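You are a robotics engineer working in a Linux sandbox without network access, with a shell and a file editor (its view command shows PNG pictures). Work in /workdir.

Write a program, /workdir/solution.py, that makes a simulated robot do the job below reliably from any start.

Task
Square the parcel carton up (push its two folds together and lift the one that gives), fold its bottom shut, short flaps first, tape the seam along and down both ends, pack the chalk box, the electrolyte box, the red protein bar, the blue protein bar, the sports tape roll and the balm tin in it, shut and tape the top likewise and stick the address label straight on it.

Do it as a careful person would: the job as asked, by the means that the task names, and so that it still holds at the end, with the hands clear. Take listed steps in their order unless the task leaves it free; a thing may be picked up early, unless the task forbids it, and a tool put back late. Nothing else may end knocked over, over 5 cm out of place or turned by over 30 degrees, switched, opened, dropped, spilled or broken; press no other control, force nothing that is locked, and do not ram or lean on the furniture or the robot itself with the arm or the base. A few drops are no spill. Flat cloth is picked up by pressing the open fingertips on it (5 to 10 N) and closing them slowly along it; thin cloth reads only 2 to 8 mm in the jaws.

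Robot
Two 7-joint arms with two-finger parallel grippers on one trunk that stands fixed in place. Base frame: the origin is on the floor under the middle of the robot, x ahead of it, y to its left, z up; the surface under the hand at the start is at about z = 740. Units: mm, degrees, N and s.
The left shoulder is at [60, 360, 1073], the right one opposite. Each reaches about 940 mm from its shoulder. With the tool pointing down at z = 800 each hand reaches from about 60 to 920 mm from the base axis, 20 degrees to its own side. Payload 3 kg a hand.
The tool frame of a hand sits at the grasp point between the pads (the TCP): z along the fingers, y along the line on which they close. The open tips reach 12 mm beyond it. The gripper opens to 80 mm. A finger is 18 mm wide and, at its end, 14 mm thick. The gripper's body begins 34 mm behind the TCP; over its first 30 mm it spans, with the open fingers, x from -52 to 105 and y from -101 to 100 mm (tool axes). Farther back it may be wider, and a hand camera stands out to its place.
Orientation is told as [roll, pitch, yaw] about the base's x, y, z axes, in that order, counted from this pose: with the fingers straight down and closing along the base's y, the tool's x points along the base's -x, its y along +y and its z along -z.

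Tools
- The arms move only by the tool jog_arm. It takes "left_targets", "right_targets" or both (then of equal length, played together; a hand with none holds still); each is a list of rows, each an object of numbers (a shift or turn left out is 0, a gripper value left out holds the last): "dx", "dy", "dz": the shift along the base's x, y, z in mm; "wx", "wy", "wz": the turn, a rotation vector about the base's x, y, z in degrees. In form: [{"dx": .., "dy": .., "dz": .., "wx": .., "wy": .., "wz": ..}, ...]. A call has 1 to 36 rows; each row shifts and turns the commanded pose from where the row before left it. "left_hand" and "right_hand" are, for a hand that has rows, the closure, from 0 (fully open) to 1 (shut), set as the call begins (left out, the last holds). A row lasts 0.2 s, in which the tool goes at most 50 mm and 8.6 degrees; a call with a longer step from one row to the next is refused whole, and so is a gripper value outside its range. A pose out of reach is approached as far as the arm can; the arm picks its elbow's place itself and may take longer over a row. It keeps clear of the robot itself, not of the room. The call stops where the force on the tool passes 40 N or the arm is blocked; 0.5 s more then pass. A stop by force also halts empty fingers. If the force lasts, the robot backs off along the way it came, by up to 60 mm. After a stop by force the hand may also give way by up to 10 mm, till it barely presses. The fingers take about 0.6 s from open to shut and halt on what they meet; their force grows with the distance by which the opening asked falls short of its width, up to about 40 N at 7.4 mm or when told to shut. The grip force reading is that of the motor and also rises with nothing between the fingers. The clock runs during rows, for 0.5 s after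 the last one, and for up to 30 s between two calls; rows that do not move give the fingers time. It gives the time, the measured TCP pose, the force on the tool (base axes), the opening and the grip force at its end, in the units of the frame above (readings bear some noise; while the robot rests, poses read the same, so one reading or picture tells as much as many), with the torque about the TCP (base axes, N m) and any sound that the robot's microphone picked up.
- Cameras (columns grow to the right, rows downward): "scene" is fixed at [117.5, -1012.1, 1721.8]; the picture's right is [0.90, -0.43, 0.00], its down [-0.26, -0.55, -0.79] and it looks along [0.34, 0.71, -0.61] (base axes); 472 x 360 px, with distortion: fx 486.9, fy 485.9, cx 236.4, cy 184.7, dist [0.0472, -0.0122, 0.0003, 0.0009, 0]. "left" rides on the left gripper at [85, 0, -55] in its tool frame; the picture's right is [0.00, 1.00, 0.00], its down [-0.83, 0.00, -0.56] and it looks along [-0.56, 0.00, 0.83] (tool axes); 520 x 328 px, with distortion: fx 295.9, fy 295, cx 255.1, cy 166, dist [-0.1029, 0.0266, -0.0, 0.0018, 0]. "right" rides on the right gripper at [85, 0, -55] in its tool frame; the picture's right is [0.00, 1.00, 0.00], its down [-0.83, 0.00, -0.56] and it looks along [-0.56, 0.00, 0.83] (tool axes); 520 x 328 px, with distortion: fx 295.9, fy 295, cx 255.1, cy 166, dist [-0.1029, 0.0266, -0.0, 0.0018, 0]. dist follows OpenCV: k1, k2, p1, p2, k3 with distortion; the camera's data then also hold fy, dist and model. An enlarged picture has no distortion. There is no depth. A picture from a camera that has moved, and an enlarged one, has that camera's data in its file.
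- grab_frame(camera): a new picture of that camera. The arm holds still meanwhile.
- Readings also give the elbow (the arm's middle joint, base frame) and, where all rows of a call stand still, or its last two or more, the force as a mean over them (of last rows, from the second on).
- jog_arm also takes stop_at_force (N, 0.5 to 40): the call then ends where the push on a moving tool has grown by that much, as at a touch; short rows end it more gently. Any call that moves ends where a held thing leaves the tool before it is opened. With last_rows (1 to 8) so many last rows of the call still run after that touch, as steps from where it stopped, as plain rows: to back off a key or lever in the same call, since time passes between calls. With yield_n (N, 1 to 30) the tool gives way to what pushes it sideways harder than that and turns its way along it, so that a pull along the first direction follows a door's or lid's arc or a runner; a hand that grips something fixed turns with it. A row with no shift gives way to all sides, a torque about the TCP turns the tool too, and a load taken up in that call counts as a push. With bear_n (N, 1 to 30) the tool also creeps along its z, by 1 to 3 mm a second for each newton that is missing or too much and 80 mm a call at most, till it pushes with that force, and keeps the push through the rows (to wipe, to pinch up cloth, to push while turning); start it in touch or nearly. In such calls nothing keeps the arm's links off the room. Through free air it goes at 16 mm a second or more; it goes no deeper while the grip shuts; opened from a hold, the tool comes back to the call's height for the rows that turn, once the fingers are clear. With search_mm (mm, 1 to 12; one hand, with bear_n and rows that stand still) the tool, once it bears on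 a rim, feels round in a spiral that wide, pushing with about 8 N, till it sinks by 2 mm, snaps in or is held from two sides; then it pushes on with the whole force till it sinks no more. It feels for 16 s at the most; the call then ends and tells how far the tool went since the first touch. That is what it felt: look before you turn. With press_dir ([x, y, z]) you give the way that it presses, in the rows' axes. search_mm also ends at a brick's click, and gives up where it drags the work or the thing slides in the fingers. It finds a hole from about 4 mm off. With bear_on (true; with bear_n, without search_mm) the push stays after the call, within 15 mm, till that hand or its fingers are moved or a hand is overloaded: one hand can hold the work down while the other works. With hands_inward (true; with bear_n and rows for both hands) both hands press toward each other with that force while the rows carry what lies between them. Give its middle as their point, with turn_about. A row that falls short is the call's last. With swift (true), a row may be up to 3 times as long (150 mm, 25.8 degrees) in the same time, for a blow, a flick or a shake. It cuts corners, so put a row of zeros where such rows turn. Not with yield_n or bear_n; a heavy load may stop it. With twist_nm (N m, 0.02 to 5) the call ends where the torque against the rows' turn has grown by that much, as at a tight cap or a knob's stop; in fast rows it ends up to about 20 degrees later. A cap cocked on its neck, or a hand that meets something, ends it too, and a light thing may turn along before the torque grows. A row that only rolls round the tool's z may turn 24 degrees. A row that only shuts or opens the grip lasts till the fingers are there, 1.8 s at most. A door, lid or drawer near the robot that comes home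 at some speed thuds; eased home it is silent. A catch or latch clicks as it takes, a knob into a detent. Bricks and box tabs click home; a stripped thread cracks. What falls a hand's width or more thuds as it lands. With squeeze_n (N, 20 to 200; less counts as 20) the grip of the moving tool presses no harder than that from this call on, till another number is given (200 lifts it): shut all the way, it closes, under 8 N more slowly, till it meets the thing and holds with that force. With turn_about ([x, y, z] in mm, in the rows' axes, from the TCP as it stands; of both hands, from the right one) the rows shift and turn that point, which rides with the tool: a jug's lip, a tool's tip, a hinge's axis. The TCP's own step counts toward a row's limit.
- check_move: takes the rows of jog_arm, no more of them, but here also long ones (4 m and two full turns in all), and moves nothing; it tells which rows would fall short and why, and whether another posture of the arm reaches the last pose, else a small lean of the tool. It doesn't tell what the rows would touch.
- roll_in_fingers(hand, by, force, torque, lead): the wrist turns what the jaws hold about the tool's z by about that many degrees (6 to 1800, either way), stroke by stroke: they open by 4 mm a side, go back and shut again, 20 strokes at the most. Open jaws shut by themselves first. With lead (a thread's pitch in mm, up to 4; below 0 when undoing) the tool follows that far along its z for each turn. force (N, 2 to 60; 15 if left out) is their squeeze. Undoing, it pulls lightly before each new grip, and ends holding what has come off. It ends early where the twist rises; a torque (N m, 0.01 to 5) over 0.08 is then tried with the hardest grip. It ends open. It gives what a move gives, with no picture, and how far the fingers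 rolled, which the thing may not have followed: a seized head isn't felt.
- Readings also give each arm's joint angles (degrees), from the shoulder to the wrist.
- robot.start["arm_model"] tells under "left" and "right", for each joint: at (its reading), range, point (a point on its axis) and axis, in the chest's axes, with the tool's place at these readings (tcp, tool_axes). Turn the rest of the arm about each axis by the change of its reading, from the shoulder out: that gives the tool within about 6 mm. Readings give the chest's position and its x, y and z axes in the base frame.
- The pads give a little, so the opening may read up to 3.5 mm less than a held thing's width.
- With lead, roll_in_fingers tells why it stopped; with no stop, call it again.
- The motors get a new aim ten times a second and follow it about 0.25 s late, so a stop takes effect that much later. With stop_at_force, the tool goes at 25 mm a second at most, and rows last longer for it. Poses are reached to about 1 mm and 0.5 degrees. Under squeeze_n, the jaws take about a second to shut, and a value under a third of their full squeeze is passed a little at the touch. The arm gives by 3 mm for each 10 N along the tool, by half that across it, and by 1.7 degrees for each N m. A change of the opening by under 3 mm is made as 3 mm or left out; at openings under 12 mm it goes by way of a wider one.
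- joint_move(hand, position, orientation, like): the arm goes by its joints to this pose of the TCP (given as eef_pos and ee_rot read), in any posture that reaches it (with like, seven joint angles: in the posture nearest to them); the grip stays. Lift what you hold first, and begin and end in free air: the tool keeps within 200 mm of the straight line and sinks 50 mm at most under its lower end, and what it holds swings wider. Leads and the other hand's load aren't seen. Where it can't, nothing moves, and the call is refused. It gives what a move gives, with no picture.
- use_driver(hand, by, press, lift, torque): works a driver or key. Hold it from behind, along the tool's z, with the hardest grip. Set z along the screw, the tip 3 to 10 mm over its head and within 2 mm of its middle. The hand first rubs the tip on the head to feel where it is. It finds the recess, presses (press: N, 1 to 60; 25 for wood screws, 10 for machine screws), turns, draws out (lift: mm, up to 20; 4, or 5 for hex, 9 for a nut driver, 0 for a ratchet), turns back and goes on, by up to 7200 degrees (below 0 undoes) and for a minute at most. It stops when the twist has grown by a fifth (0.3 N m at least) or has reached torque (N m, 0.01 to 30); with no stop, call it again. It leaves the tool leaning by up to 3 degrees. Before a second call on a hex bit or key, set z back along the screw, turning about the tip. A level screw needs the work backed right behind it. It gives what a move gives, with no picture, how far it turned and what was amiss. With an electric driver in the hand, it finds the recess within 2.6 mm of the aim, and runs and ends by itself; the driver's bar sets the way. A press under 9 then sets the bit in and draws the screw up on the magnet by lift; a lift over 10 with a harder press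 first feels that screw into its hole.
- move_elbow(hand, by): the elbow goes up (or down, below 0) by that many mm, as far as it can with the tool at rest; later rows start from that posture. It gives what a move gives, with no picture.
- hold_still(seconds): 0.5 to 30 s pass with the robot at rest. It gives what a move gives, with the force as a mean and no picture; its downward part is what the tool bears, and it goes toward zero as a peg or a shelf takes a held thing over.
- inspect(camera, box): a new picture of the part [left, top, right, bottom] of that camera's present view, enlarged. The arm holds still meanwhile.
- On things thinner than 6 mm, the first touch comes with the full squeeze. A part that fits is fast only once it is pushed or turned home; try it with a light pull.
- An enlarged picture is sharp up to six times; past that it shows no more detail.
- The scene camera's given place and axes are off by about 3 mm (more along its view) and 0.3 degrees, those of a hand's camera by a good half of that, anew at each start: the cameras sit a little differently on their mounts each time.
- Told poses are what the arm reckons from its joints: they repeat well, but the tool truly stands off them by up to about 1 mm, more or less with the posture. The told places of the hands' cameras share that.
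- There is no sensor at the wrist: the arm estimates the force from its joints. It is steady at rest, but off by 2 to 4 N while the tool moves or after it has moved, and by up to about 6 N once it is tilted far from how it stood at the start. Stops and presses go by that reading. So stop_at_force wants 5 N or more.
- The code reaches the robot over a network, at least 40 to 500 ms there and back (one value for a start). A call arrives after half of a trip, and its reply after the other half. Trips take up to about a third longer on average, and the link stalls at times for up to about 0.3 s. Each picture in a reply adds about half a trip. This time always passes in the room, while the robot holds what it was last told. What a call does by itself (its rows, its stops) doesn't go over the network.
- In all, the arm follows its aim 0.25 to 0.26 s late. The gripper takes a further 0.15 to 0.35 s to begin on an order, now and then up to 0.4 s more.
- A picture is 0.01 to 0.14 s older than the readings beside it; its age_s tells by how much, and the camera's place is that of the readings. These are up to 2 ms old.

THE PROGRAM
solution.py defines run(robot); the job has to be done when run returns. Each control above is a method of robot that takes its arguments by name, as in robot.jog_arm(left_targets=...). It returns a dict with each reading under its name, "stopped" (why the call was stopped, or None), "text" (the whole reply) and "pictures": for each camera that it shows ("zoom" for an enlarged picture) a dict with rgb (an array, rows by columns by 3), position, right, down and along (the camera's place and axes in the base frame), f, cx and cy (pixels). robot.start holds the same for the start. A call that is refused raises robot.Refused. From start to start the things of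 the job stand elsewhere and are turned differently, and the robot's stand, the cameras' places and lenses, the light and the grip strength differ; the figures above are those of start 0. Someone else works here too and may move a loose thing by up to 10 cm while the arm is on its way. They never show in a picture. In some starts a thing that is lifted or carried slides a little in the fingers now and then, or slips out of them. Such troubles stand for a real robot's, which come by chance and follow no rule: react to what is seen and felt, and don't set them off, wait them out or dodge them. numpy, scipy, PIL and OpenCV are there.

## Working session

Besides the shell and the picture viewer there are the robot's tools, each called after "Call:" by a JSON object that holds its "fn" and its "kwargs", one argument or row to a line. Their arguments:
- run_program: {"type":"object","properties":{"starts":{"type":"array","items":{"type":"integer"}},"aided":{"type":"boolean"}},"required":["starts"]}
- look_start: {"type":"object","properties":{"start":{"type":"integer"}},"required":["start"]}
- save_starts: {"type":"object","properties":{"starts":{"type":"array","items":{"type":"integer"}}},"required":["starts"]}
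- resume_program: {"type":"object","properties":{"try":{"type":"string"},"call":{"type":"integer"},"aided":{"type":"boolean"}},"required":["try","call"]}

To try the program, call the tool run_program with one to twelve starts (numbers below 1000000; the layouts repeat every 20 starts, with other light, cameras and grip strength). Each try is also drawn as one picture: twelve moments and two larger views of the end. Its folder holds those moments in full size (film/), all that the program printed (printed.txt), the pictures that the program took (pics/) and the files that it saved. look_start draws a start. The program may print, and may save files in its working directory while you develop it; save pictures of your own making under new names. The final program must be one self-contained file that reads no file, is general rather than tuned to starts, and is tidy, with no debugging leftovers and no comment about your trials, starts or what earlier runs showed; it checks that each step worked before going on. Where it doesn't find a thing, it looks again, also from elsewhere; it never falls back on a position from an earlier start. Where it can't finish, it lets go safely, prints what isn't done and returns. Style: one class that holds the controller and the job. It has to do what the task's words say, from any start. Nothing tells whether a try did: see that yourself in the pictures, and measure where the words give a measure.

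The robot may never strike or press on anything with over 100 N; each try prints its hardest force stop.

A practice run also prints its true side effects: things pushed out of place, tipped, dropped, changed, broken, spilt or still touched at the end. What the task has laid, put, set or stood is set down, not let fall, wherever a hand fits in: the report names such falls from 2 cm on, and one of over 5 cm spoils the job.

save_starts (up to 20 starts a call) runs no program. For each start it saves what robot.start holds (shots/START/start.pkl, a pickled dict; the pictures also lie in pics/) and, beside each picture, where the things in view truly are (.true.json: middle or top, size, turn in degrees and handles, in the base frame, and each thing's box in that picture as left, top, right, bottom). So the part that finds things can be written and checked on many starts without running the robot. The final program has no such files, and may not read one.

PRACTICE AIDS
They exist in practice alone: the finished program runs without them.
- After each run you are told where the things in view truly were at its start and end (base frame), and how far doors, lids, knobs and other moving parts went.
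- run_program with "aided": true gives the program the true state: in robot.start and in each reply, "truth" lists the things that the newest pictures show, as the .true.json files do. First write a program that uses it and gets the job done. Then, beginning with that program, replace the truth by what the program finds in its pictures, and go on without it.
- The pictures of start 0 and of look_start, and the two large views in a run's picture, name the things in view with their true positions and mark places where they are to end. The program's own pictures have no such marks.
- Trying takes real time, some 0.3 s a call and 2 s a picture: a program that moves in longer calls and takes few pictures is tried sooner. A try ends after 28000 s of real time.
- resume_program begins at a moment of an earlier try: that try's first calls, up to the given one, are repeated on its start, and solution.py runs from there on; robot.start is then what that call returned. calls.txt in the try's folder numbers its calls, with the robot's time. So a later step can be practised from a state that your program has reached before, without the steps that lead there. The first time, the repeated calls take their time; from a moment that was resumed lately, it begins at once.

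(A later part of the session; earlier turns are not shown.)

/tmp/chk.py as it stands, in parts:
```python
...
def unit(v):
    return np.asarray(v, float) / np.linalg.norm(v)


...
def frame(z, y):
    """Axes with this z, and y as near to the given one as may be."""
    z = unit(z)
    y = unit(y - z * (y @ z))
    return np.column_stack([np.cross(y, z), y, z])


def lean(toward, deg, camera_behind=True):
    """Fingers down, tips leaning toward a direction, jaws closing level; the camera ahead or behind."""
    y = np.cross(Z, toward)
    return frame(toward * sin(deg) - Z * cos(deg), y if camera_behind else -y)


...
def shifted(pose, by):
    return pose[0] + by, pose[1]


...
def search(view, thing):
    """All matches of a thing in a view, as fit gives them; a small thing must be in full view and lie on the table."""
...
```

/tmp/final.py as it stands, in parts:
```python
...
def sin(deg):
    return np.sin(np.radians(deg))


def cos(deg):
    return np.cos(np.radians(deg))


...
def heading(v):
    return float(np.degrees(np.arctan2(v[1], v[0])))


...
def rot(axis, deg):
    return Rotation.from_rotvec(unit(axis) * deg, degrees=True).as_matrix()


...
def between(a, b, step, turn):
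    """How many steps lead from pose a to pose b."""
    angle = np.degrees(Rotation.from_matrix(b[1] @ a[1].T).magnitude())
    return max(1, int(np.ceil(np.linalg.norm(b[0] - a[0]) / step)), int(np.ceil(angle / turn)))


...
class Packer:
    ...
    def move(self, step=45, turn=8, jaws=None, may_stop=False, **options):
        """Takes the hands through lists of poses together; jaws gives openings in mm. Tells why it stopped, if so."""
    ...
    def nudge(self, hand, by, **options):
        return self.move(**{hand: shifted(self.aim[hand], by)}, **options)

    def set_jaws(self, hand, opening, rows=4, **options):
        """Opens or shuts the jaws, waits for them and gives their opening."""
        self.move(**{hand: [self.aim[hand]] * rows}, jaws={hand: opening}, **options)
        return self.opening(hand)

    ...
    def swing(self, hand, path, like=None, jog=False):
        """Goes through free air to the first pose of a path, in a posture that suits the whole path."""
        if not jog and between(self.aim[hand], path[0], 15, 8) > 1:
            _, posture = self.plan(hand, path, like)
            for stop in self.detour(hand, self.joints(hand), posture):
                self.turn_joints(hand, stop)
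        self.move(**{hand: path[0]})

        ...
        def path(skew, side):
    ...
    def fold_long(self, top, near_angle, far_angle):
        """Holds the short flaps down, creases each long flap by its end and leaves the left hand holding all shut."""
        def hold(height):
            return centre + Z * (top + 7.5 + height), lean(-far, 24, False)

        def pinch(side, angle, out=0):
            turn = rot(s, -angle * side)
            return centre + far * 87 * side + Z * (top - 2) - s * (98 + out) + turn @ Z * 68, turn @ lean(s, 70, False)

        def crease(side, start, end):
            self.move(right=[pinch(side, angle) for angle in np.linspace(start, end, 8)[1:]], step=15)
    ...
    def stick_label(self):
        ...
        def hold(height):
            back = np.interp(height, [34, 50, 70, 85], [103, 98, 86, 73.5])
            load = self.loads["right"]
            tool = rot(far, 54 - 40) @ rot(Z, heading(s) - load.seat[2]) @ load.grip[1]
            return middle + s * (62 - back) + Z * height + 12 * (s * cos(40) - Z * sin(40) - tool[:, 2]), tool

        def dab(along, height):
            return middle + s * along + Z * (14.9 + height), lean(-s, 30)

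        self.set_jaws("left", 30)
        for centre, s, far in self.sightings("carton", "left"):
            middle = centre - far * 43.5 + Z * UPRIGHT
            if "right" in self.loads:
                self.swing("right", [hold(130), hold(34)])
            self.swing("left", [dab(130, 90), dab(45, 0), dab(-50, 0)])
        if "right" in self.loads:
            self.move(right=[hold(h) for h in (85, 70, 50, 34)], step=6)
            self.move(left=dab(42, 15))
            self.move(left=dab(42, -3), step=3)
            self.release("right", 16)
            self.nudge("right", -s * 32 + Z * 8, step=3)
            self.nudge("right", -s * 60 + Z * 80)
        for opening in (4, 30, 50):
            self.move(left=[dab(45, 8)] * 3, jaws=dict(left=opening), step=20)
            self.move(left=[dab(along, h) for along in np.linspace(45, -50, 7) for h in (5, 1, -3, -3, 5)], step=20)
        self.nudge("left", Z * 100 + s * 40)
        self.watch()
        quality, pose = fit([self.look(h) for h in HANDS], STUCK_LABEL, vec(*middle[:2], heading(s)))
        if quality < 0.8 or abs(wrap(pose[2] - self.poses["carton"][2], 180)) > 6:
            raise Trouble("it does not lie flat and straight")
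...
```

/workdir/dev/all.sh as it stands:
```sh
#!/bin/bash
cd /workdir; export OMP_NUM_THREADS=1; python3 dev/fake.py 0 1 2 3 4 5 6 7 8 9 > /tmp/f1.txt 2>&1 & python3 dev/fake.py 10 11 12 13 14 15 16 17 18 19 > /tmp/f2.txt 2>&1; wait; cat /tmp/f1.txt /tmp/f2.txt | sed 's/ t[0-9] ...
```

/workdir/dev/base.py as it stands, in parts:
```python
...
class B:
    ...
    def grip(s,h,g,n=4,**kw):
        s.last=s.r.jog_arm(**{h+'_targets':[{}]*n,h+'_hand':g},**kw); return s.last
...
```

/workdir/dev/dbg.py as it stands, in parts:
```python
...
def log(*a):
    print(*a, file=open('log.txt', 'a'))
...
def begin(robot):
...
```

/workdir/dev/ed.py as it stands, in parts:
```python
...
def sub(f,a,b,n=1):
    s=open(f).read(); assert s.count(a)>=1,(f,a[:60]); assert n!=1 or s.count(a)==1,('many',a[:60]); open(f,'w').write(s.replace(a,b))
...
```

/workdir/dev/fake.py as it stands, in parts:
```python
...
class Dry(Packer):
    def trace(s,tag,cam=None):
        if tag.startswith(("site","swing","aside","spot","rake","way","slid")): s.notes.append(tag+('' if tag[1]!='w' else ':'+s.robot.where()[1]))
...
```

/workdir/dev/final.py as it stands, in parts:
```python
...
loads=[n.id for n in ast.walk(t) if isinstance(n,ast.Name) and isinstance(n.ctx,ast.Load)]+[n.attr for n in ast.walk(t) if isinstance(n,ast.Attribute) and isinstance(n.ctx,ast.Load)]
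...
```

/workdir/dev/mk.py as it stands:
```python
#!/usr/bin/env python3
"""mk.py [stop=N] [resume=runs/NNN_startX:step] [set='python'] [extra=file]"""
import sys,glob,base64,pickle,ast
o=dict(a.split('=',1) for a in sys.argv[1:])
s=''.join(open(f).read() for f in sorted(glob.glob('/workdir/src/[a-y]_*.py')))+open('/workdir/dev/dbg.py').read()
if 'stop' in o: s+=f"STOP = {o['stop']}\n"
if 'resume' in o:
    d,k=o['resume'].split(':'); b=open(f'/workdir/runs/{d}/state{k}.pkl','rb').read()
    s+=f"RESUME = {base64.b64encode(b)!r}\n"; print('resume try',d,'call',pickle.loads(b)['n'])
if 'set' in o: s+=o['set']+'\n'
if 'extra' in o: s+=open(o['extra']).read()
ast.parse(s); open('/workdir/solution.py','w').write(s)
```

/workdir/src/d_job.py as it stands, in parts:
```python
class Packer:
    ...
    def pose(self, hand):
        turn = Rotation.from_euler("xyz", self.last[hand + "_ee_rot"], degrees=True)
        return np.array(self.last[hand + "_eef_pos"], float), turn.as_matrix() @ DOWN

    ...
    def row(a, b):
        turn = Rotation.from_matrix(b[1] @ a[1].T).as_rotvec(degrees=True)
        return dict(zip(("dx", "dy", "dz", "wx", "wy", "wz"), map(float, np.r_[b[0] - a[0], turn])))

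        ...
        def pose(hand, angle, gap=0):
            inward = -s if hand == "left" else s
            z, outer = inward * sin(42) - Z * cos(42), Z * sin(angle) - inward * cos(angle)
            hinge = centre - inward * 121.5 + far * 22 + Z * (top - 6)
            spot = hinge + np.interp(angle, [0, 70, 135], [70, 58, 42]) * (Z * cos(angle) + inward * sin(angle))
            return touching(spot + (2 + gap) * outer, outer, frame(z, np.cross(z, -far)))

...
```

```bash
cd /workdir && cat dev/ed.py | head -30; python3 - <<'E'
import glob,re,collections,numpy as np
D=collections.defaultdict(list)
for f in sorted(glob.glob('runs/09[6-9]*/log.txt')+glob.glob('runs/1*/log.txt')):
    step=''
    for l in open(f):
        if l.startswith('=='): step=' '.join(l.split(' step')[0].split()[1:]); step='pack' if step.startswith('pack') else step
        m=re.match(r'\d+ (\S+) .*L \[(.*?)\].* R \[(.*?)\]',l)
        if m:
            tag=re.sub(r'[-\d.]+$','',m[1])
            D[step,tag].append([np.linalg.norm(eval(m[2])),np.linalg.norm(eval(m[3])),f.split('/')[1]])
for (st,t),v in D.items():
    if t=='trouble': continue
    a=np.array([x[:2] for x in v]); 
    print(f'{st[:16]:16} {t:10} n{len(v):4}', ' '.join('%s %2.0f %2.0f %2.0f %s'%(h,*np.percentile(a[:,i],[50,90,100]),v[a[:,i].argmax()][2].replace('_start','_')) for i,h in enumerate('LR')))
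E
```

```text
A,B,C,D=['/workdir/src/'+n for n in('a_head.py','b_arm.py','c_see.py','d_job.py')]
def sub(f,a,b,n=1):
    s=open(f).read(); assert s.count(a)>=1,(f,a[:60]); assert n!=1 or s.count(a)==1,('many',a[:60]); open(f,'w').write(s.replace(a,b))
def between(f,a,b,new):
    s=open(f).read(); i=s.index(a); j=s.index(b,i); open(f,'w').write(s[:i]+new+s[j:])
find the things  site       n 117 L  2  3  5 111_242 R  2  3  4 099_200
make room        room       n  58 L  2  3  3 097_175 R  2  3  5 096_111
make room        spot       n 103 L  2  3  5 102_111 R  3  6  8 102_180
make room        aside      n 100 L  2  3  4 096_173 R  2  3  5 096_111
make room        rake       n   8 L  2  3  4 097_189 R  2  3  3 097_189
open the carton  squeezed   n 117 L 29 33 39 108_235 R 29 30 32 112_239
open the carton  open       n 117 L  3  5  7 111_242 R  2  4  7 096_135
open the carton  back       n 117 L  2  3  4 096_173 R  2  3  4 096_111
square it        left       n 104 L  3  5  8 097_186 R  2  3  5 096_111
square it        turned     n 117 L  2  3  6 096_177 R  2  3  6 096_111
square it        stands     n 117 L  1  3  4 107_242 R  2  3  5 096_111
square it        pinched    n 117 L  2  4  5 102_180 R  2  4  6 098_196
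square it        square     n 117 L  2  3  4 096_177 R  2  3  6 096_111
fold the bottom  short      n 111 L  8 11 18 104_229 R  8 10 12 096_178
fold the bottom  shortoff   n 111 L  2  4  5 104_229 R  2  4  5 107_246
fold the bottom  hold       n 111 L  3  5  7 111_228 R  3  5  7 107_232
fold the bottom  f          n 222 L  3  7 11 096_175 R  3  6  9 097_180
fold the bottom  shut       n 111 L 15 18 21 108_243 R  3  6  7 102_180
tape the bottom  lifted     n 118 L 14 18 21 104_229 R  5  7  9 102_180
tape the bottom  inhand     n 115 L 15 18 21 108_243 R  5  7 10 099_192
tape the bottom  wall       n 114 L 15 18 22 108_243 R  8 10 13 099_192
tape the bottom  up         n 113 L 15 18 27 108_243 R  6 10 17 102_180
tape the bottom  over       n 113 L 15 18 21 107_245 R  5  7 10 096_175
tape the bottom  felt       n 113 L 15 18 21 107_245 R  5  7 10 104_230
tape the bottom  top        n 113 L 15 17 23 107_243 R  7 10 14 104_240
tape the bottom  brace      n 113 L 23 28 30 104_246 R  5  8 12 104_240
tape the bottom  end        n 112 L 23 28 30 107_239 R  5  8 10 099_192
tape the bottom  corner     n 112 L 22 27 30 107_239 R  7  9 14 102_193
tape the bottom  down       n 112 L 22 27 30 107_239 R  9 11 18 099_193
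tape the bottom  cut        n 112 L 22 26 30 107_239 R  5  8 11 102_111
tape the bottom  away       n 112 L 22 27 32 107_246 R  5  7 10 102_111
tape the bottom  tape       n 112 L  2  3  4 111_242 R  2  3  4 100_217
turn the carton  clamped    n  91 L 13 15 17 099_208 R 12 15 19 097_180
turn the carton  tipped     n  90 L 12 14 17 099_205 R 12 15 17 108_230
turn the carton  lies       n  87 L  2  5  9 104_229 R  4  6  8 096_111
turn the carton  left       n  91 L  3  5  8 098_198 R  2  3  4 099_192
turn the carton  turned     n  91 L  2  3  5 107_242 R  2  3  5 098_196
turn the carton  stands     n  91 L  1  3  5 107_242 R  2  3  4 096_111
pack             room       n 636 L  2  3  5 098_191 R  2  3  6 098_196
pack             in         n 517 L  2  3  6 104_238 R  2  3  5 098_196
fold the top shu short      n  76 L  7 10 13 104_229 R  8 10 12 099_205
fold the top shu shortoff   n  76 L  2  4  6 098_197 R  2  4  5 096_174
fold the top shu hold       n  76 L  3  5  7 104_229 R  4  6  9 097_180
fold the top shu f          n 160 L  3  6  9 104_229 R  3  5  8 097_180
fold the top shu shut       n  72 L 15 18 22 104_229 R  3  5  6 097_180
tape the top     lifted     n  74 L 15 19 21 104_229 R  5  7  8 096_179
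tape the top     inhand     n  72 L 16 19 21 104_229 R  5  7  9 096_179
tape the top     wall       n  72 L 16 19 22 104_229 R  7 10 12 096_179
tape the top     up         n  72 L 16 19 26 107_235 R  7 10 13 099_192
tape the top     over       n  72 L 16 19 27 107_235 R  5  7  9 099_192
tape the top     felt       n  72 L 16 19 26 107_235 R  5  8 11 100_213
tape the top     top        n  72 L 16 18 27 107_235 R  7 10 14 100_213
tape the top     brace      n  72 L 23 29 32 104_229 R  6  9 13 100_213
tape the top     end        n  72 L 22 29 32 108_246 R  6  8 11 099_192
tape the top     corner     n  72 L 21 27 30 104_229 R  7 11 16 099_193
tape the top     down       n  72 L 20 26 29 104_229 R  9 12 18 099_193
tape the top     cut        n  72 L 21 26 30 108_246 R  5  7 11 099_193
tape the top     away       n  72 L 21 26 30 104_229 R  5  7  9 099_193
tape the top     tape       n  72 L  2  3  5 099_200 R  2  3  4 100_217
take the label   scooped    n  72 L  2  3  6 104_229 R  2  4  6 097_180
take the label   label      n  72 L  2  3  5 104_229 R  4  6  9 099_193
take the label   peeled     n  72 L  2  3  5 097_180 R  2  4  5 097_180
stick the label  over       n  72 L  2  4  5 099_190 R  3  5  6 099_200
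stick the label  press      n  72 L  9 12 14 100_211 R  5  8 28 098_191
stick the label  end        n  72 L  2  3  5 097_180 R  2  3  4 104_244
open the carton  pressed    n  70 L 14 15 18 102_42 R  2  3  4 097_185
open the carton  slid       n  70 L 12 14 17 102_193 R  2  3  4 102_193
pack             rake       n  53 L  2  4  5 104_244 R  2  3  4 112_232
make room        lifted     n  47 L  2  2  4 098_196 R  5  7  8 102_180
square it        right      n  13 L  1  2  3 097_187 R  2  4  8 097_187
tape the bottom  spot       n  45 L  2  3  5 104_229 R  6  7 10 102_166
tape the top     pressed    n  23 L 15 17 20 099_200 R  6 16 18 097_180
tape the top     slid       n  15 L 13 15 17 099_200 R  5  8 16 100_217
pack             pinched    n  25 L  2  3  4 100_216 R  1  3  3 100_216
pack             tilted     n   6 L  2  3  4 100_216 R  2  3  4 104_246
pack             toppled    n   6 L  2  3  3 100_216 R  2  4  4 109_232
tape the bottom  reseated   n   2 L  3  3  3 096_175 R  2  3  3 096_175
tape the bottom  pinched    n   1 L  1  1  1 096_175 R  0  0  0 096_175
tape the bottom  tilted     n   1 L  3  3  3 096_175 R  2  2  2 096_175
pack             spot       n  24 L  2  2  4 097_189 R  2  7  8 109_246
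tape the top     reseated   n   8 L 16 18 18 097_187 R 15 17 17 097_180
tape the bottom  again      n   9 L 16 17 20 098_191 R  2  3  3 108_230
make room        pressed    n   1 L  2  2  2 098_193 R 13 13 13 098_193
make room        slid       n   1 L  2  2  2 098_193 R 13 13 13 098_193
tape the top     again      n   9 L 15 17 19 099_193 R  2  4  5 100_217
fold the top shu pinched    n   8 L  2  3  3 099_209 R  3  3  3 099_190
fold the top shu square     n   8 L  1  2  2 099_190 R  2  2  3 099_209
fold the bottom  pinched    n   8 L  2  2  2 099_200 R  2  3  4 099_205
fold the bottom  square     n   8 L  2  3  3 099_203 R  2  2  3 099_205
pack             way        n  13 L  2  3  3 100_210 R  1  3  4 100_217
pack             square     n  19 L  2  2  4 100_215 R  2  3  4 100_213
tape the top     hangs      n   2 L  2  2  2 100_210 R  5  6  6 100_217
tape the top     turned     n   2 L  1  1  1 100_210 R  4  5  5 100_210
tape the top     laid       n   2 L  1  1  1 100_210 R  2  3  3 100_217
put the tape gun hangs      n   1 L  2  2  2 100_215 R  6  6  6 100_215
put the tape gun turned     n   1 L  3  3  3 100_215 R  6  6  6 100_215
put the tape gun lifted     n   1 L  3  3  3 100_215 R  5  5  5 100_215
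tape the bottom  pressed    n   1 L  1  1  1 104_236 R 15 15 15 104_236
tape the bottom  slid       n   1 L  1  1  1 104_236 R 13 13 13 104_236
tape the bottom  jolt       n   8 L 25 30 31 107_246 R  4  6  7 107_246
tape the top     jolt       n   2 L 18 25 27 107_235 R  4  5  5 107_235
pack             lifted     n   7 L  1  2  2 109_228 R  6  7  8 109_246
pack             pressed    n   3 L  1  3  3 112_245 R 14 16 16 112_245
pack             slid       n   3 L  1  2  2 112_245 R 11 12 12 112_237
```

```bash
cd /workdir && python3 - <<'E'
import sys; sys.path.insert(0,'dev')
from ed import *
between(D,'''        def hold(height):
            back = np.interp(height, [34, 50''','''        def dab(along''','''        def hold(height):
            """The label's far end stays in place, while the hand steepens to keep its body off the carton's edge."""
            back, pitch = np.interp(height, heights, [97, 95.5, 85, 73.5]), np.interp(height, heights, [54, 50, 44, 40])
            load = self.loads["right"]
            tool = rot(far, 54 - pitch) @ rot(Z, heading(s) - load.seat[2]) @ load.grip[1]
            return middle + s * (62 - back) + Z * height + 12 * (s * cos(pitch) - Z * sin(pitch) - tool[:, 2]), tool

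''')
sub(D,'''        self.set_jaws("left", 30)
        for _ in range(4):
            seat, (centre''','''        heights = (44, 53, 71, 85)
        self.set_jaws("left", 30)
        for _ in range(4):
            seat, (centre''')
sub(D,'self.swing("right", [hold(130), hold(34)])','self.swing("right", [hold(130), hold(heights[-1]), hold(heights[0])])')
sub(D,'self.move(right=[hold(h) for h in (85, 70, 50, 34)], step=6)','self.move(right=[hold(h) for h in reversed(heights)], step=6)\n            self.trace("lowered", "right")')
sub(D,'''            self.nudge("right", -s * 32 + Z * 8, step=3)
''','''            self.trace("let", "right")
            self.nudge("right", -s * 30 + Z * 10, step=3)
            self.trace("out", "right")
''')
E
python3 dev/final.py && timeout 550 dev/all.sh 2>&1 | tail -22 | cut -c1-160; python3 dev/mk.py set='MAXT=8'
```

```text
1946 lines
0 site [530. -20.] room 87 reach 0 spot 53 30 aside tape gun [ 480. -380. -77.] spot 59 30 aside chalk box [480. 500. -91.] spot 56 30 slid open_tube.l.carton/a
1 site [510. -45.] room 94 reach 0 spot 63 30 aside chalk box [620. 380. -9.] spot 50 30 aside blue protein bar [560. 220. 24.] slid open_tube.l.carton/arm=-17 
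2 site [580. -15.] room 97 reach 0 slid open_tube.l.carton/arm=-12 pick.l.JOINT=4 put_in.l.carton/arm=-6 stick_label.l.ARMS=-2
3 site [520. -40.] room 48 reach 5 spot 55 30 aside red protein bar [ 600. 300. -101.] slid open_tube.l.blue=-3 open_tube.l.carton/arm=-19 draw_gun.r.JOINT=6 pu
4 site [520. -20.] room 24 reach 2 spot 40 30 aside tape gun [ 600. -320. -28.] slid spot 41 30 open_tube.l.carton/arm=-1 draw_gun.r.JOINT=8 draw_gun.r.ARMS=2 p
5 site [580. -35.] room 102 reach 0 slid open_tube.l.carton/arm=-11 put_in.l.carton/arm=-6 stick_label.l.ARMS=-2
6 site [475. -45.] room 19 reach 0 spot 45 30 aside tape gun [ 740. -340. 2.] spot 45 30 spot 65 30 rake [116. -31. 0.] merit 32 plan 4 lean -180 cam 49 put_bac
7 site [485. -35.] room 17 reach 4 spot 52 30 aside tape gun [ 700. -400. 29.] spot 54 30 rake [116. -31. 0.] merit 32 plan 6 lean -180 cam 49 slid open_tube.l.
8 site [580. -45.] room 63 reach 0 put_in.l.carton/arm=-6 stick_label.l.ARMS=-2
9 site [480. -35.] room 14 reach 3 spot 45 30 aside tape gun [ 720. -280. 2.] rake [21. 77. 0.] merit 30 plan 35 lean -89 cam -37 spot 62 30 aside chalk box [64
10 site [530. -45.] room 111 reach 0 spot 60 30 aside chalk box [640. 320. 159.] slid open_tube.l.blue=-4 open_tube.l.carton/arm=-6 draw_gun.r.JOINT=7 put_in.l.
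11 site [525. -30.] room 77 reach 13 spot 59 30 aside chalk box [ 640. 360. -161.] rake [-39. -10. 0.] merit 34 plan 39 lean -180 cam 50 spot 30 30 aside blue p
12 site [580. -20.] room 90 reach 0 slid open_tube.l.red=-12 open_tube.l.blue=-16 open_tube.l.carton/arm=-16 pick.l.JOINT=6 put_in.l.carton/arm=-11 stick_label.
13 site [480. -35.] room 14 reach 3 spot 39 30 aside tape gun [ 740. -340. 2.] spot 61 30 aside electrolyte box [600. 260. 123.] slid spot 39 30 rake [100. 0. 0
14 site [480. -40.] room 14 reach 0 spot 27 30 aside tape gun [ 780. -280. -6.] spot 27 30 slid open_tube.l.carton/arm=-18 fold_short.l.JOINT=9 draw_gun.r.JOINT
15 site [530. -45.] room 105 reach 0 spot 52 30 aside red protein bar [580. 360. -88.] slid open_tube.l.carton/arm=-18 draw_gun.r.JOINT=7 put_in.l.carton/arm=-7
16 site [520. -20.] room 24 reach 2 spot 40 30 aside tape gun [ 600. -320. -28.] slid spot 41 30 rake [ 39. -10. 0.] merit 34 plan 12 lean -180 cam 49 rake [60.
17 site [530. -20.] room 26 reach 0 spot 37 30 aside tape gun [ 500. -380. -54.] spot 55 30 open_tube.l.carton/arm=-14 draw_gun.r.JOINT=8 put_in.l.carton/arm=-6
18 site [530. -45.] room 85 reach 0 spot 60 30 aside tape gun [ 620. -380. 7.] spot 43 30 aside red protein bar [540. 420. 81.] spot 60 30 slid open_tube.l.spor
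19 site [490. -30.] room 21 reach 1 rake [80. 0. 0.] merit 33 plan 13 lean -180 cam 49 open_tube.l.carton/arm=-19 draw_gun.r.JOINT=7 draw_gun.r.ARMS=-3 put_in.l
```

```bash
cd /workdir && cat dev/all.sh; grep -n -B6 -A6 "ARMS" dev/fake.py | cut -c1-260; python3 dev/final.py; timeout 550 dev/all.sh 2>&1 | grep -o "^[0-9]* site\|stick_label[^ ]*" | tr '\n' ' '; grep -h "other arm" runs/*/printed.txt runs/*/log.txt | cut -c1-200 | sort | uniq | head -20
```

```text
#!/bin/bash
cd /workdir; export OMP_NUM_THREADS=1; python3 dev/fake.py 0 1 2 3 4 5 6 7 8 9 > /tmp/f1.txt 2>&1 & python3 dev/fake.py 10 11 12 13 14 15 16 17 18 19 > /tmp/f2.txt 2>&1; wait; cat /tmp/f1.txt /tmp/f2.txt | sed 's/ t[0-9]* calls.*//' | paste - - | tr -s ' \t' ' '
44-            for h in HANDS:
45-                if h+'_targets' not in k: continue
46-                r=k[h+'_targets'][j]; d=vec(r['dx'],r['dy'],r['dz']); t=vec(r['wx'],r['wy'],r['wz']); assert np.linalg.norm(d)<=50 and np.linalg.norm(t)<=8.6,(w,d,t)
47-                if not (d.any() or abs(t).max()>1e-6): continue
48-                s.P[h]=s.P[h][0]+d,Rotation.from_rotvec(t,degrees=True).as_matrix()@s.P[h][1]
49-                o=HANDS[h=='left']; oth=skeleton(s.arms[o],s.q[o][None])[0]; q,room=solve(s.arms[h],s.P[h],s.q[h][None],4,lambda l:np.full(len(l),1e3)); s.q[h]=q[0]
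50:                s.note((w,h[0],'JOINT'),room[0]); s.note((w,h[0],'ARMS'),(np.linalg.norm(skeleton(s.arms[h],q)[0,10:,None]-oth,axis=2).min()-120)/2); s.check(h,w)
51-        s.t+=n*.2+.8; return s.rep()
52-    def joint_move(s,hand,position,orientation,like):
53-        w=s.where()[0]; q0=s.q[hand]
54-        for q in np.linspace(q0,np.radians(like),12):
55-            s.q[hand]=q; s.P[hand]=tuple(v[0] for v in forward(s.arms[hand],q[None])[:2]); s.check(hand,w+'~')
56-        s.t+=1+np.degrees(abs(q-q0).max())/40; return s.rep()
--
83-    for k,(what,step) in enumerate(b.steps()):
84-        if steps is None or k<steps: step()
85-    return r,b
86-if __name__=='__main__':
87-    for i in map(int,sys.argv[1:]):
88-        t0=time.time(); r,b=dry(i)
89:        bad=[f'{w}.{h}.{n.split()[0] if "/" not in n else n}={v:.0f}' for (w,h,n),v in r.low.items() if v<(9 if n=='JOINT' else 2 if n=='ARMS' else 0) and not (w=='open_tube' and n=='tape gun' and v>-4) and not (w in('pick',) and n in ITEMS) and not (w=='ta
90-        print(i,*b.notes,'t%.0f calls %d cpu%.0f'%(r.t,r.calls,time.time()-t0),'\n    ',*bad,flush=True)
1946 lines
0 site stick_label.l.ARMS=-2 1 site stick_label.l.ARMS=-2 2 site stick_label.l.ARMS=-2 3 site stick_label.l.ARMS=-2 4 site stick_label.l.ARMS=-2 5 site stick_label.l.ARMS=-2 6 site stick_label.l.ARMS=-2 7 site stick_label.r.ARMS=-2 stick_label.l.ARMS=-6 8 site stick_label.l.ARMS=-2 9 site stick_label.l.ARMS=-2 10 site stick_label.l.ARMS=-2 11 site stick_label.r.ARMS=1 stick_label.l.ARMS=-4 12 site stick_label.l.ARMS=-2 13 site stick_label.l.ARMS=-2 14 site stick_label.l.ARMS=-2 15 site stick_label.l.ARMS=-2 16 site stick_label.l.ARMS=-2 17 site stick_label.l.ARMS=-2 18 site stick_label.l.ARMS=-2 19 site stick_label.l.ARMS=-2    check [481. -38.] right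 hand would fall short: row 6, 7, 8, 9, 10, 11, 12, 13, 14, 15, 16, 17, 18, 19, 20 (row 6: the arm would meet the other arm; short by 4.0 mm and 0.0 degree [-28, 42, 61, 107,
   check [532.   5.] right hand would fall short: row 1, 2, 3, 4, 5, 6, 7, 8, 9, 10, 11, 12, 13, 14, 15, 16, 17, 18, 19, 20 (row 1: the arm would meet the other arm; short by 4.0 mm [-28, 45, 58, 98, 
   check [546.  19.] right hand would fall short: row 1, 2, 3, 4, 5, 6, 7, 8, 9, 10, 11, 12, 13, 14, 15, 16, 17, 18, 19, 20 (row 1: the arm would meet the other arm; short by 4.0 mm [-27, 46, 57, 95, 
Could not tape the bottom: right hand out of reach, approached as far as the arm can: row 1 (row 1: the arm would meet the other arm; short by 6.0 mm and 0.0 degrees). Not done: tape the bottom, turn 
Could not tape the bottom: right hand out of reach, approached as far as the arm can: row 4 (row 4: the arm would meet the other arm; short by 7.0 mm and 1.0 degrees). Not done: tape the bottom, turn 
GIVE UP run:519 seal:1042 tape:1134 roll:1113 _move2:1387 move:572 Trouble('right hand out of reach, approached as far as the arm can: row 4 (row 4: the arm would meet the other arm; short by 7.0 mm a
GIVE UP run:519 seal:1042 tape:1135 roll:1113 _move2:1387 move:572 Trouble('right hand out of reach, approached as far as the arm can: row 1 (row 1: the arm would meet the other arm; short by 6.0 mm a
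REACH right hand out of reach, approached as far as the arm can: row 1 (row 1: the arm would meet the other arm; short by 4.0 mm and 0.0 degrees)
REACH right hand out of reach, approached as far as the arm can: row 1 (row 1: the arm would meet the other arm; short by 5.0 mm and 0.0 degrees)
REACH right hand out of reach, approached as far as the arm can: row 2 (row 2: the arm would meet the other arm; short by 4.0 mm and 0.0 degrees)
REACH right hand out of reach, approached as far as the arm can: row 8 (row 8: the arm would meet the other arm; short by 9.0 mm and 3.0 degrees)
STOPPED stopped in row 2 (left hand): the force on the tool passed its limit at 56 N (the readings are from after the stop) (hand on the other arm); the commanded pose is now the measured one
STOPPED stopped in row 3 (right hand): the force on the tool passed its limit at 41 N (the readings are from after the stop) (hand on the other arm); the commanded pose is now the measured one
TROUBLE seal:1168 tape:1285 roll:1253 _move2:1579 Trouble('right hand out of reach, approached as far as the arm can: row 1 (row 1: the arm would meet the other arm; short by 4.0 mm and 0.0 degrees)')
TROUBLE seal:1168 tape:1285 roll:1253 _move2:1579 Trouble('right hand out of reach, approached as far as the arm can: row 2 (row 2: the arm would meet the other arm; short by 4.0 mm and 0.0 degrees)')
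TROUBLE seal:1387 tape:1519 roll:1498 _move2:1856 Trouble('right hand out of reach, approached as far as the arm can: row 10 (row 10: the arm would meet the other arm; short by 4.0 mm and 0.0 degrees)
TROUBLE seal:1387 tape:1529 roll:1498 _move2:1856 Trouble('right hand out of reach, approached as far as the arm can: row 3 (row 3: the arm would meet the other arm; short by 5.0 mm and 1.0 degrees)')
Trouble in trying to tape the bottom: right hand out of reach, approached as far as the arm can: row 1 (row 1: the arm would meet the other arm; short by 4.0 mm and 0.0 degrees)
Trouble in trying to tape the bottom: right hand out of reach, approached as far as the arm can: row 2 (row 2: the arm would meet the other arm; short by 4.0 mm and 0.0 degrees)
Trouble in trying to tape the top: right hand out of reach, approached as far as the arm can: row 10 (row 10: the arm would meet the other arm; short by 4.0 mm and 0.0 degrees)
```

```bash
cd /workdir && cat > dev/x3.py <<'E'
def run(robot):
    b = begin(robot)
    s = -unit(b.pose('left')[1][:, 2] * (1, 1, 0)); far = np.cross(s, Z)
    middle = b.pose('left')[0] - s * 42; middle[2] = 845 + 60
    b.nudge('right', Z * 60 - s * 30, step=5, may_stop=True); b.nudge('left', Z * 60 + s * 30)
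    def hold(height, side, skew, P):
        heights = (44, 53, 71, 85)
        back, pitch = np.interp(height, heights, [97, 95.5, 85, 73.5]), np.interp(height, heights, P)
        tool = frame(s * cos(pitch) - Z * sin(pitch), Z * side) @ rot(Y, skew)
        return middle + s * (62 - back) + Z * height + 12 * (s * cos(pitch) - Z * sin(pitch) - tool[:, 2]), tool
    for side, skew in [(1, -20), (1, 0), (1, 20)]:
        for P in ([54, 50, 44, 40], [50, 47, 43, 40]):
            for ln in (30, 35):
                out = []
                for h in (15, -3):
                    L = middle + s * 42 + Z * (14.9 + h), lean(-s, ln); R = shifted(hold(44, side, skew, P), -s * 20)
                    rr = [b.row(b.aim['right'], R)] + [b.row(R, shifted(R, s * 2))] * 35
                    ll = [b.row(b.aim['left'], L)] + [b.row(L, L)] * 35
                    t = robot.check_move(left_targets=ll, right_targets=rr)['text']
                    import re
                    m = re.search(r'row (\d+): (.*?); short by ([\d.]+)', t)
                    out.append((int(m[1]) * 2 - 22 - float(m[3]), m[2][-9:]) if m else t[:40])
                log(side, skew, P[0], ln, out)
E
python3 dev/mk.py extra=dev/x3.py
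```

```text
(no output)
```

Call:
{"fn": "resume_program", "kwargs": {
  "try": "113_start251",
  "call": 626
}}

```text
start 251: the program ran to its end; ended at 1287 s after 26 calls; force stops 0; side effects: none; picture: runs/115_start251/film.png
truly, at the start (base frame, mm): parcel carton middle [492.0, -54.0, 742.0], turned -77.0 degrees; chalk box middle [648.0, 121.0, 757.0], turned -161.0 degrees; parcel carton inside top [449.0, -64.0, 828.0], turned -77.0 degrees; electrolyte box middle [674.0, 250.0, 753.0], turned 44.0 degrees; red protein bar middle [470.0, 219.0, 749.0], turned 99.0 degrees; blue protein bar middle [731.0, 18.0, 749.0], turned -64.0 degrees; balm tin middle [555.0, 301.0, 751.0], turned 106.0 degrees; address label middle [570.0, -622.0, 815.0], turned -68.0 degrees; parcel carton back top flap middle [622.0, -198.0, 752.0], turned to 0.0 degrees (shut 90.0, open 0.0); parcel carton back wall middle [531.0, -219.0, 752.0], turned to 178.0 degrees (shut 90.0, open 0.0); red tape gun middle [513.0, -440.0, 769.0], turned 0.0 degrees; parcel carton back bottom flap middle [439.0, -240.0, 752.0], turned to 0.0 degrees (shut 90.0, open 0.0); leaflet middle [904.0, -72.0, 873.0], turned -86.0 degrees; parcel carton front top flap middle [583.0, -32.0, 742.0], turned to 0.0 degrees (shut 90.0, open 0.0); parcel carton left top flap middle [572.0, 1.0, 749.0], turned to 0.0 degrees (shut 90.0, open 0.0); parcel carton left wall middle [484.0, -19.0, 749.0], turned to 2.0 degrees (shut 90.0, open 0.0)
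truly, at the end (base frame, mm): parcel carton middle [615.0, -1.0, 792.0], turned -62.0 degrees; address label middle [502.0, -55.0, 845.0], turned 26.0 degrees; parcel carton left top flap middle [501.0, 28.0, 839.0], turned to 90.0 degrees (shut 90.0, open 0.0); parcel carton back top flap middle [499.0, -62.0, 843.0], turned to 90.3 degrees (shut 90.0, open 0.0); parcel carton right top flap middle [574.0, -111.0, 839.0], turned to 90.0 degrees (shut 90.0, open 0.0); parcel carton front top flap middle [576.0, -21.0, 843.0], turned to 90.2 degrees (shut 90.0, open 0.0); parcel carton left wall middle [481.0, 67.0, 792.0], turned to 89.9 degrees (shut 90.0, open 0.0); parcel carton back wall middle [461.0, -82.0, 792.0], turned to 90.1 degrees (shut 90.0, open 0.0); parcel carton right wall middle [594.0, -149.0, 792.0], turned to 89.9 degrees (shut 90.0, open 0.0); red tape gun middle [517.0, -439.0, 769.0], turned 2.0 degrees; leaflet middle [904.0, -72.0, 873.0], turned -86.0 degrees
truly, parts that move: parcel carton back top flap turns from 90 (shut) to 0 (open) degrees: 0 at the start, 0 to 90.3 on the way, 90.3 at the end; parcel carton back wall turns from 90 (shut) to 0 (open) degrees: 178 at the start, 90.1 to 178 on the way, 90.1 at the end; parcel carton back bottom flap turns from 90 (shut) to 0 (open) degrees: 0 at the start, 0 to 0 on the way, 0 at the end; parcel carton front top flap turns from 90 (shut) to 0 (open) degrees: 0 at the start, 0 to 90.2 on the way, 90.2 at the end; parcel carton left top flap turns from 90 (shut) to 0 (open) degrees: 0 at the start, 0 to 90 on the way, 90 at the end; parcel carton left wall turns from 90 (shut) to 0 (open) degrees: 2 at the start, 2 to 89.9 on the way, 89.9 at the end; parcel carton right top flap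 turns from 90 (shut) to 0 (open) degrees: 90 at the start, 90 to 90 on the way, 90 at the end; parcel carton right wall turns from 90 (shut) to 0 (open) degrees: 89.9 at the start, 89.9 to 89.9 on the way, 89.9 at the end
```

```bash
cd /workdir && cat runs/115_start251/log.txt
```

```text
1 -20 54 30 ['every row is in reach', 'every row is in reach']
1 -20 54 35 ['every row is in reach', 'every row is in reach']
1 -20 50 30 ['every row is in reach', 'every row is in reach']
1 -20 50 35 ['every row is in reach', 'every row is in reach']
1 0 54 30 ['every row is in reach', 'every row is in reach']
1 0 54 35 ['every row is in reach', 'every row is in reach']
1 0 50 30 ['every row is in reach', 'every row is in reach']
1 0 50 35 ['every row is in reach', 'every row is in reach']
1 20 54 30 ['every row is in reach', 'every row is in reach']
1 20 54 35 ['every row is in reach', 'every row is in reach']
1 20 50 30 ['every row is in reach', 'every row is in reach']
1 20 50 35 ['every row is in reach', 'every row is in reach']
```

```bash
cd /workdir && cat > dev/x3.py <<'E'
def run(robot):
    b = begin(robot)
    s = -unit(b.pose('left')[1][:, 2] * (1, 1, 0)); far = np.cross(s, Z)
    middle = b.pose('left')[0] - s * 42; middle[2] = 845 + 40
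    b.nudge('right', Z * 60 - s * 30, step=5, may_stop=True); b.nudge('left', Z * 60 + s * 30)
    def hold(height, side, skew, P=[54, 50, 44, 40]):
        heights = (44, 53, 71, 85)
        back, pitch = np.interp(height, heights, [97, 95.5, 85, 73.5]), np.interp(height, heights, P)
        tool = frame(s * cos(pitch) - Z * sin(pitch), Z * side) @ rot(Y, skew)
        return middle + s * (62 - back) + Z * height + 12 * (s * cos(pitch) - Z * sin(pitch) - tool[:, 2]), tool
    for side, skew in [(1, -20), (1, 0), (1, 20)]:
        out = []
        R = hold(44, side, skew)
        for h in (15, -3):
            b.move(right=shifted(R, -s * 25), left=(middle + s * 42 + Z * (14.9 + h), lean(-s, 30)), step=15)
            why = b.move(right=shifted(R, s * 45), step=2, stop_at_force=6, may_stop=True)
            out.append((round(float((b.pose('right')[0] - R[0]) @ s), 1), bool(why)))
            b.move(right=shifted(R, -s * 25))
        b.nudge('left', s * 90 + Z * 40)
        b.move(right=R)
        why = b.move(right=shifted(R, -Z * 62), step=2, stop_at_force=6, may_stop=True)
        log(side, skew, 'to other hand', out, 'down', round(float(R[0][2] - 40 - b.pose('right')[0][2]), 1), bool(why), b.last['right_ft_torque'])
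        b.move(right=shifted(R, -s * 25))
E
python3 dev/mk.py extra=dev/x3.py
```

```text
(no output)
```

Call:
{"fn": "resume_program", "kwargs": {
  "try": "113_start251",
  "call": 626
}}

```text
start 251: the program ran to its end; ended at 1372 s after 32 calls; force stops 0; side effects: none; picture: runs/116_start251/film.png
truly, at the start (base frame, mm): parcel carton middle [492.0, -54.0, 742.0], turned -77.0 degrees; chalk box middle [648.0, 121.0, 757.0], turned -161.0 degrees; parcel carton inside top [449.0, -64.0, 828.0], turned -77.0 degrees; electrolyte box middle [674.0, 250.0, 753.0], turned 44.0 degrees; red protein bar middle [470.0, 219.0, 749.0], turned 99.0 degrees; blue protein bar middle [731.0, 18.0, 749.0], turned -64.0 degrees; balm tin middle [555.0, 301.0, 751.0], turned 106.0 degrees; address label middle [570.0, -622.0, 815.0], turned -68.0 degrees; parcel carton back top flap middle [622.0, -198.0, 752.0], turned to 0.0 degrees (shut 90.0, open 0.0); parcel carton back wall middle [531.0, -219.0, 752.0], turned to 178.0 degrees (shut 90.0, open 0.0); red tape gun middle [513.0, -440.0, 769.0], turned 0.0 degrees; parcel carton back bottom flap middle [439.0, -240.0, 752.0], turned to 0.0 degrees (shut 90.0, open 0.0); leaflet middle [904.0, -72.0, 873.0], turned -86.0 degrees; parcel carton front top flap middle [583.0, -32.0, 742.0], turned to 0.0 degrees (shut 90.0, open 0.0); parcel carton left top flap middle [572.0, 1.0, 749.0], turned to 0.0 degrees (shut 90.0, open 0.0); parcel carton left wall middle [484.0, -19.0, 749.0], turned to 2.0 degrees (shut 90.0, open 0.0)
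truly, at the end (base frame, mm): parcel carton middle [615.0, -1.0, 792.0], turned -62.0 degrees; red protein bar middle [502.0, -57.0, 779.0], turned 28.0 degrees; address label middle [502.0, -56.0, 845.0], turned 26.0 degrees; parcel carton right top flap middle [575.0, -111.0, 839.0], turned to 90.0 degrees (shut 90.0, open 0.0); parcel carton back top flap middle [499.0, -62.0, 843.0], turned to 90.3 degrees (shut 90.0, open 0.0); parcel carton left top flap middle [501.0, 28.0, 839.0], turned to 90.0 degrees (shut 90.0, open 0.0); parcel carton front top flap middle [576.0, -21.0, 843.0], turned to 90.2 degrees (shut 90.0, open 0.0); parcel carton left wall middle [481.0, 66.0, 792.0], turned to 89.9 degrees (shut 90.0, open 0.0); parcel carton back wall middle [461.0, -82.0, 792.0], turned to 90.1 degrees (shut 90.0, open 0.0); parcel carton right wall middle [595.0, -149.0, 792.0], turned to 89.9 degrees (shut 90.0, open 0.0); red tape gun middle [517.0, -439.0, 769.0], turned 2.0 degrees; leaflet middle [904.0, -72.0, 873.0], turned -86.0 degrees
truly, parts that move: parcel carton back top flap turns from 90 (shut) to 0 (open) degrees: 0 at the start, 0 to 90.3 on the way, 90.3 at the end; parcel carton back wall turns from 90 (shut) to 0 (open) degrees: 178 at the start, 90.1 to 178 on the way, 90.1 at the end; parcel carton back bottom flap turns from 90 (shut) to 0 (open) degrees: 0 at the start, 0 to 0 on the way, 0 at the end; parcel carton front top flap turns from 90 (shut) to 0 (open) degrees: 0 at the start, 0 to 90.2 on the way, 90.2 at the end; parcel carton left top flap turns from 90 (shut) to 0 (open) degrees: 0 at the start, 0 to 90 on the way, 90 at the end; parcel carton left wall turns from 90 (shut) to 0 (open) degrees: 2 at the start, 2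 to 89.9 on the way, 89.9 at the end; parcel carton right top flap turns from 90 (shut) to 0 (open) degrees: 90 at the start, 90 to 90 on the way, 90 at the end; parcel carton right wall turns from 90 (shut) to 0 (open) degrees: 89.9 at the start, 89.9 to 89.9 on the way, 89.9 at the end
```

```bash
cd /workdir && cat runs/116_start251/log.txt
```

```text
1 -20 to other hand [(21.4, True), (40.9, True)] down 16.9 True [-0.16, 0.05, -0.02]
1 0 to other hand [(31.1, True), (44.7, False)] down 21.1 True [-0.1, 0.19, 0.15]
1 20 to other hand [(26.8, True), (44.7, False)] down 18.4 True [-0.16, -0.07, 0.0]
```

```bash
cd /workdir && python3 dev/mk.py set='MAXT=8'
```

```text
(no output)
```

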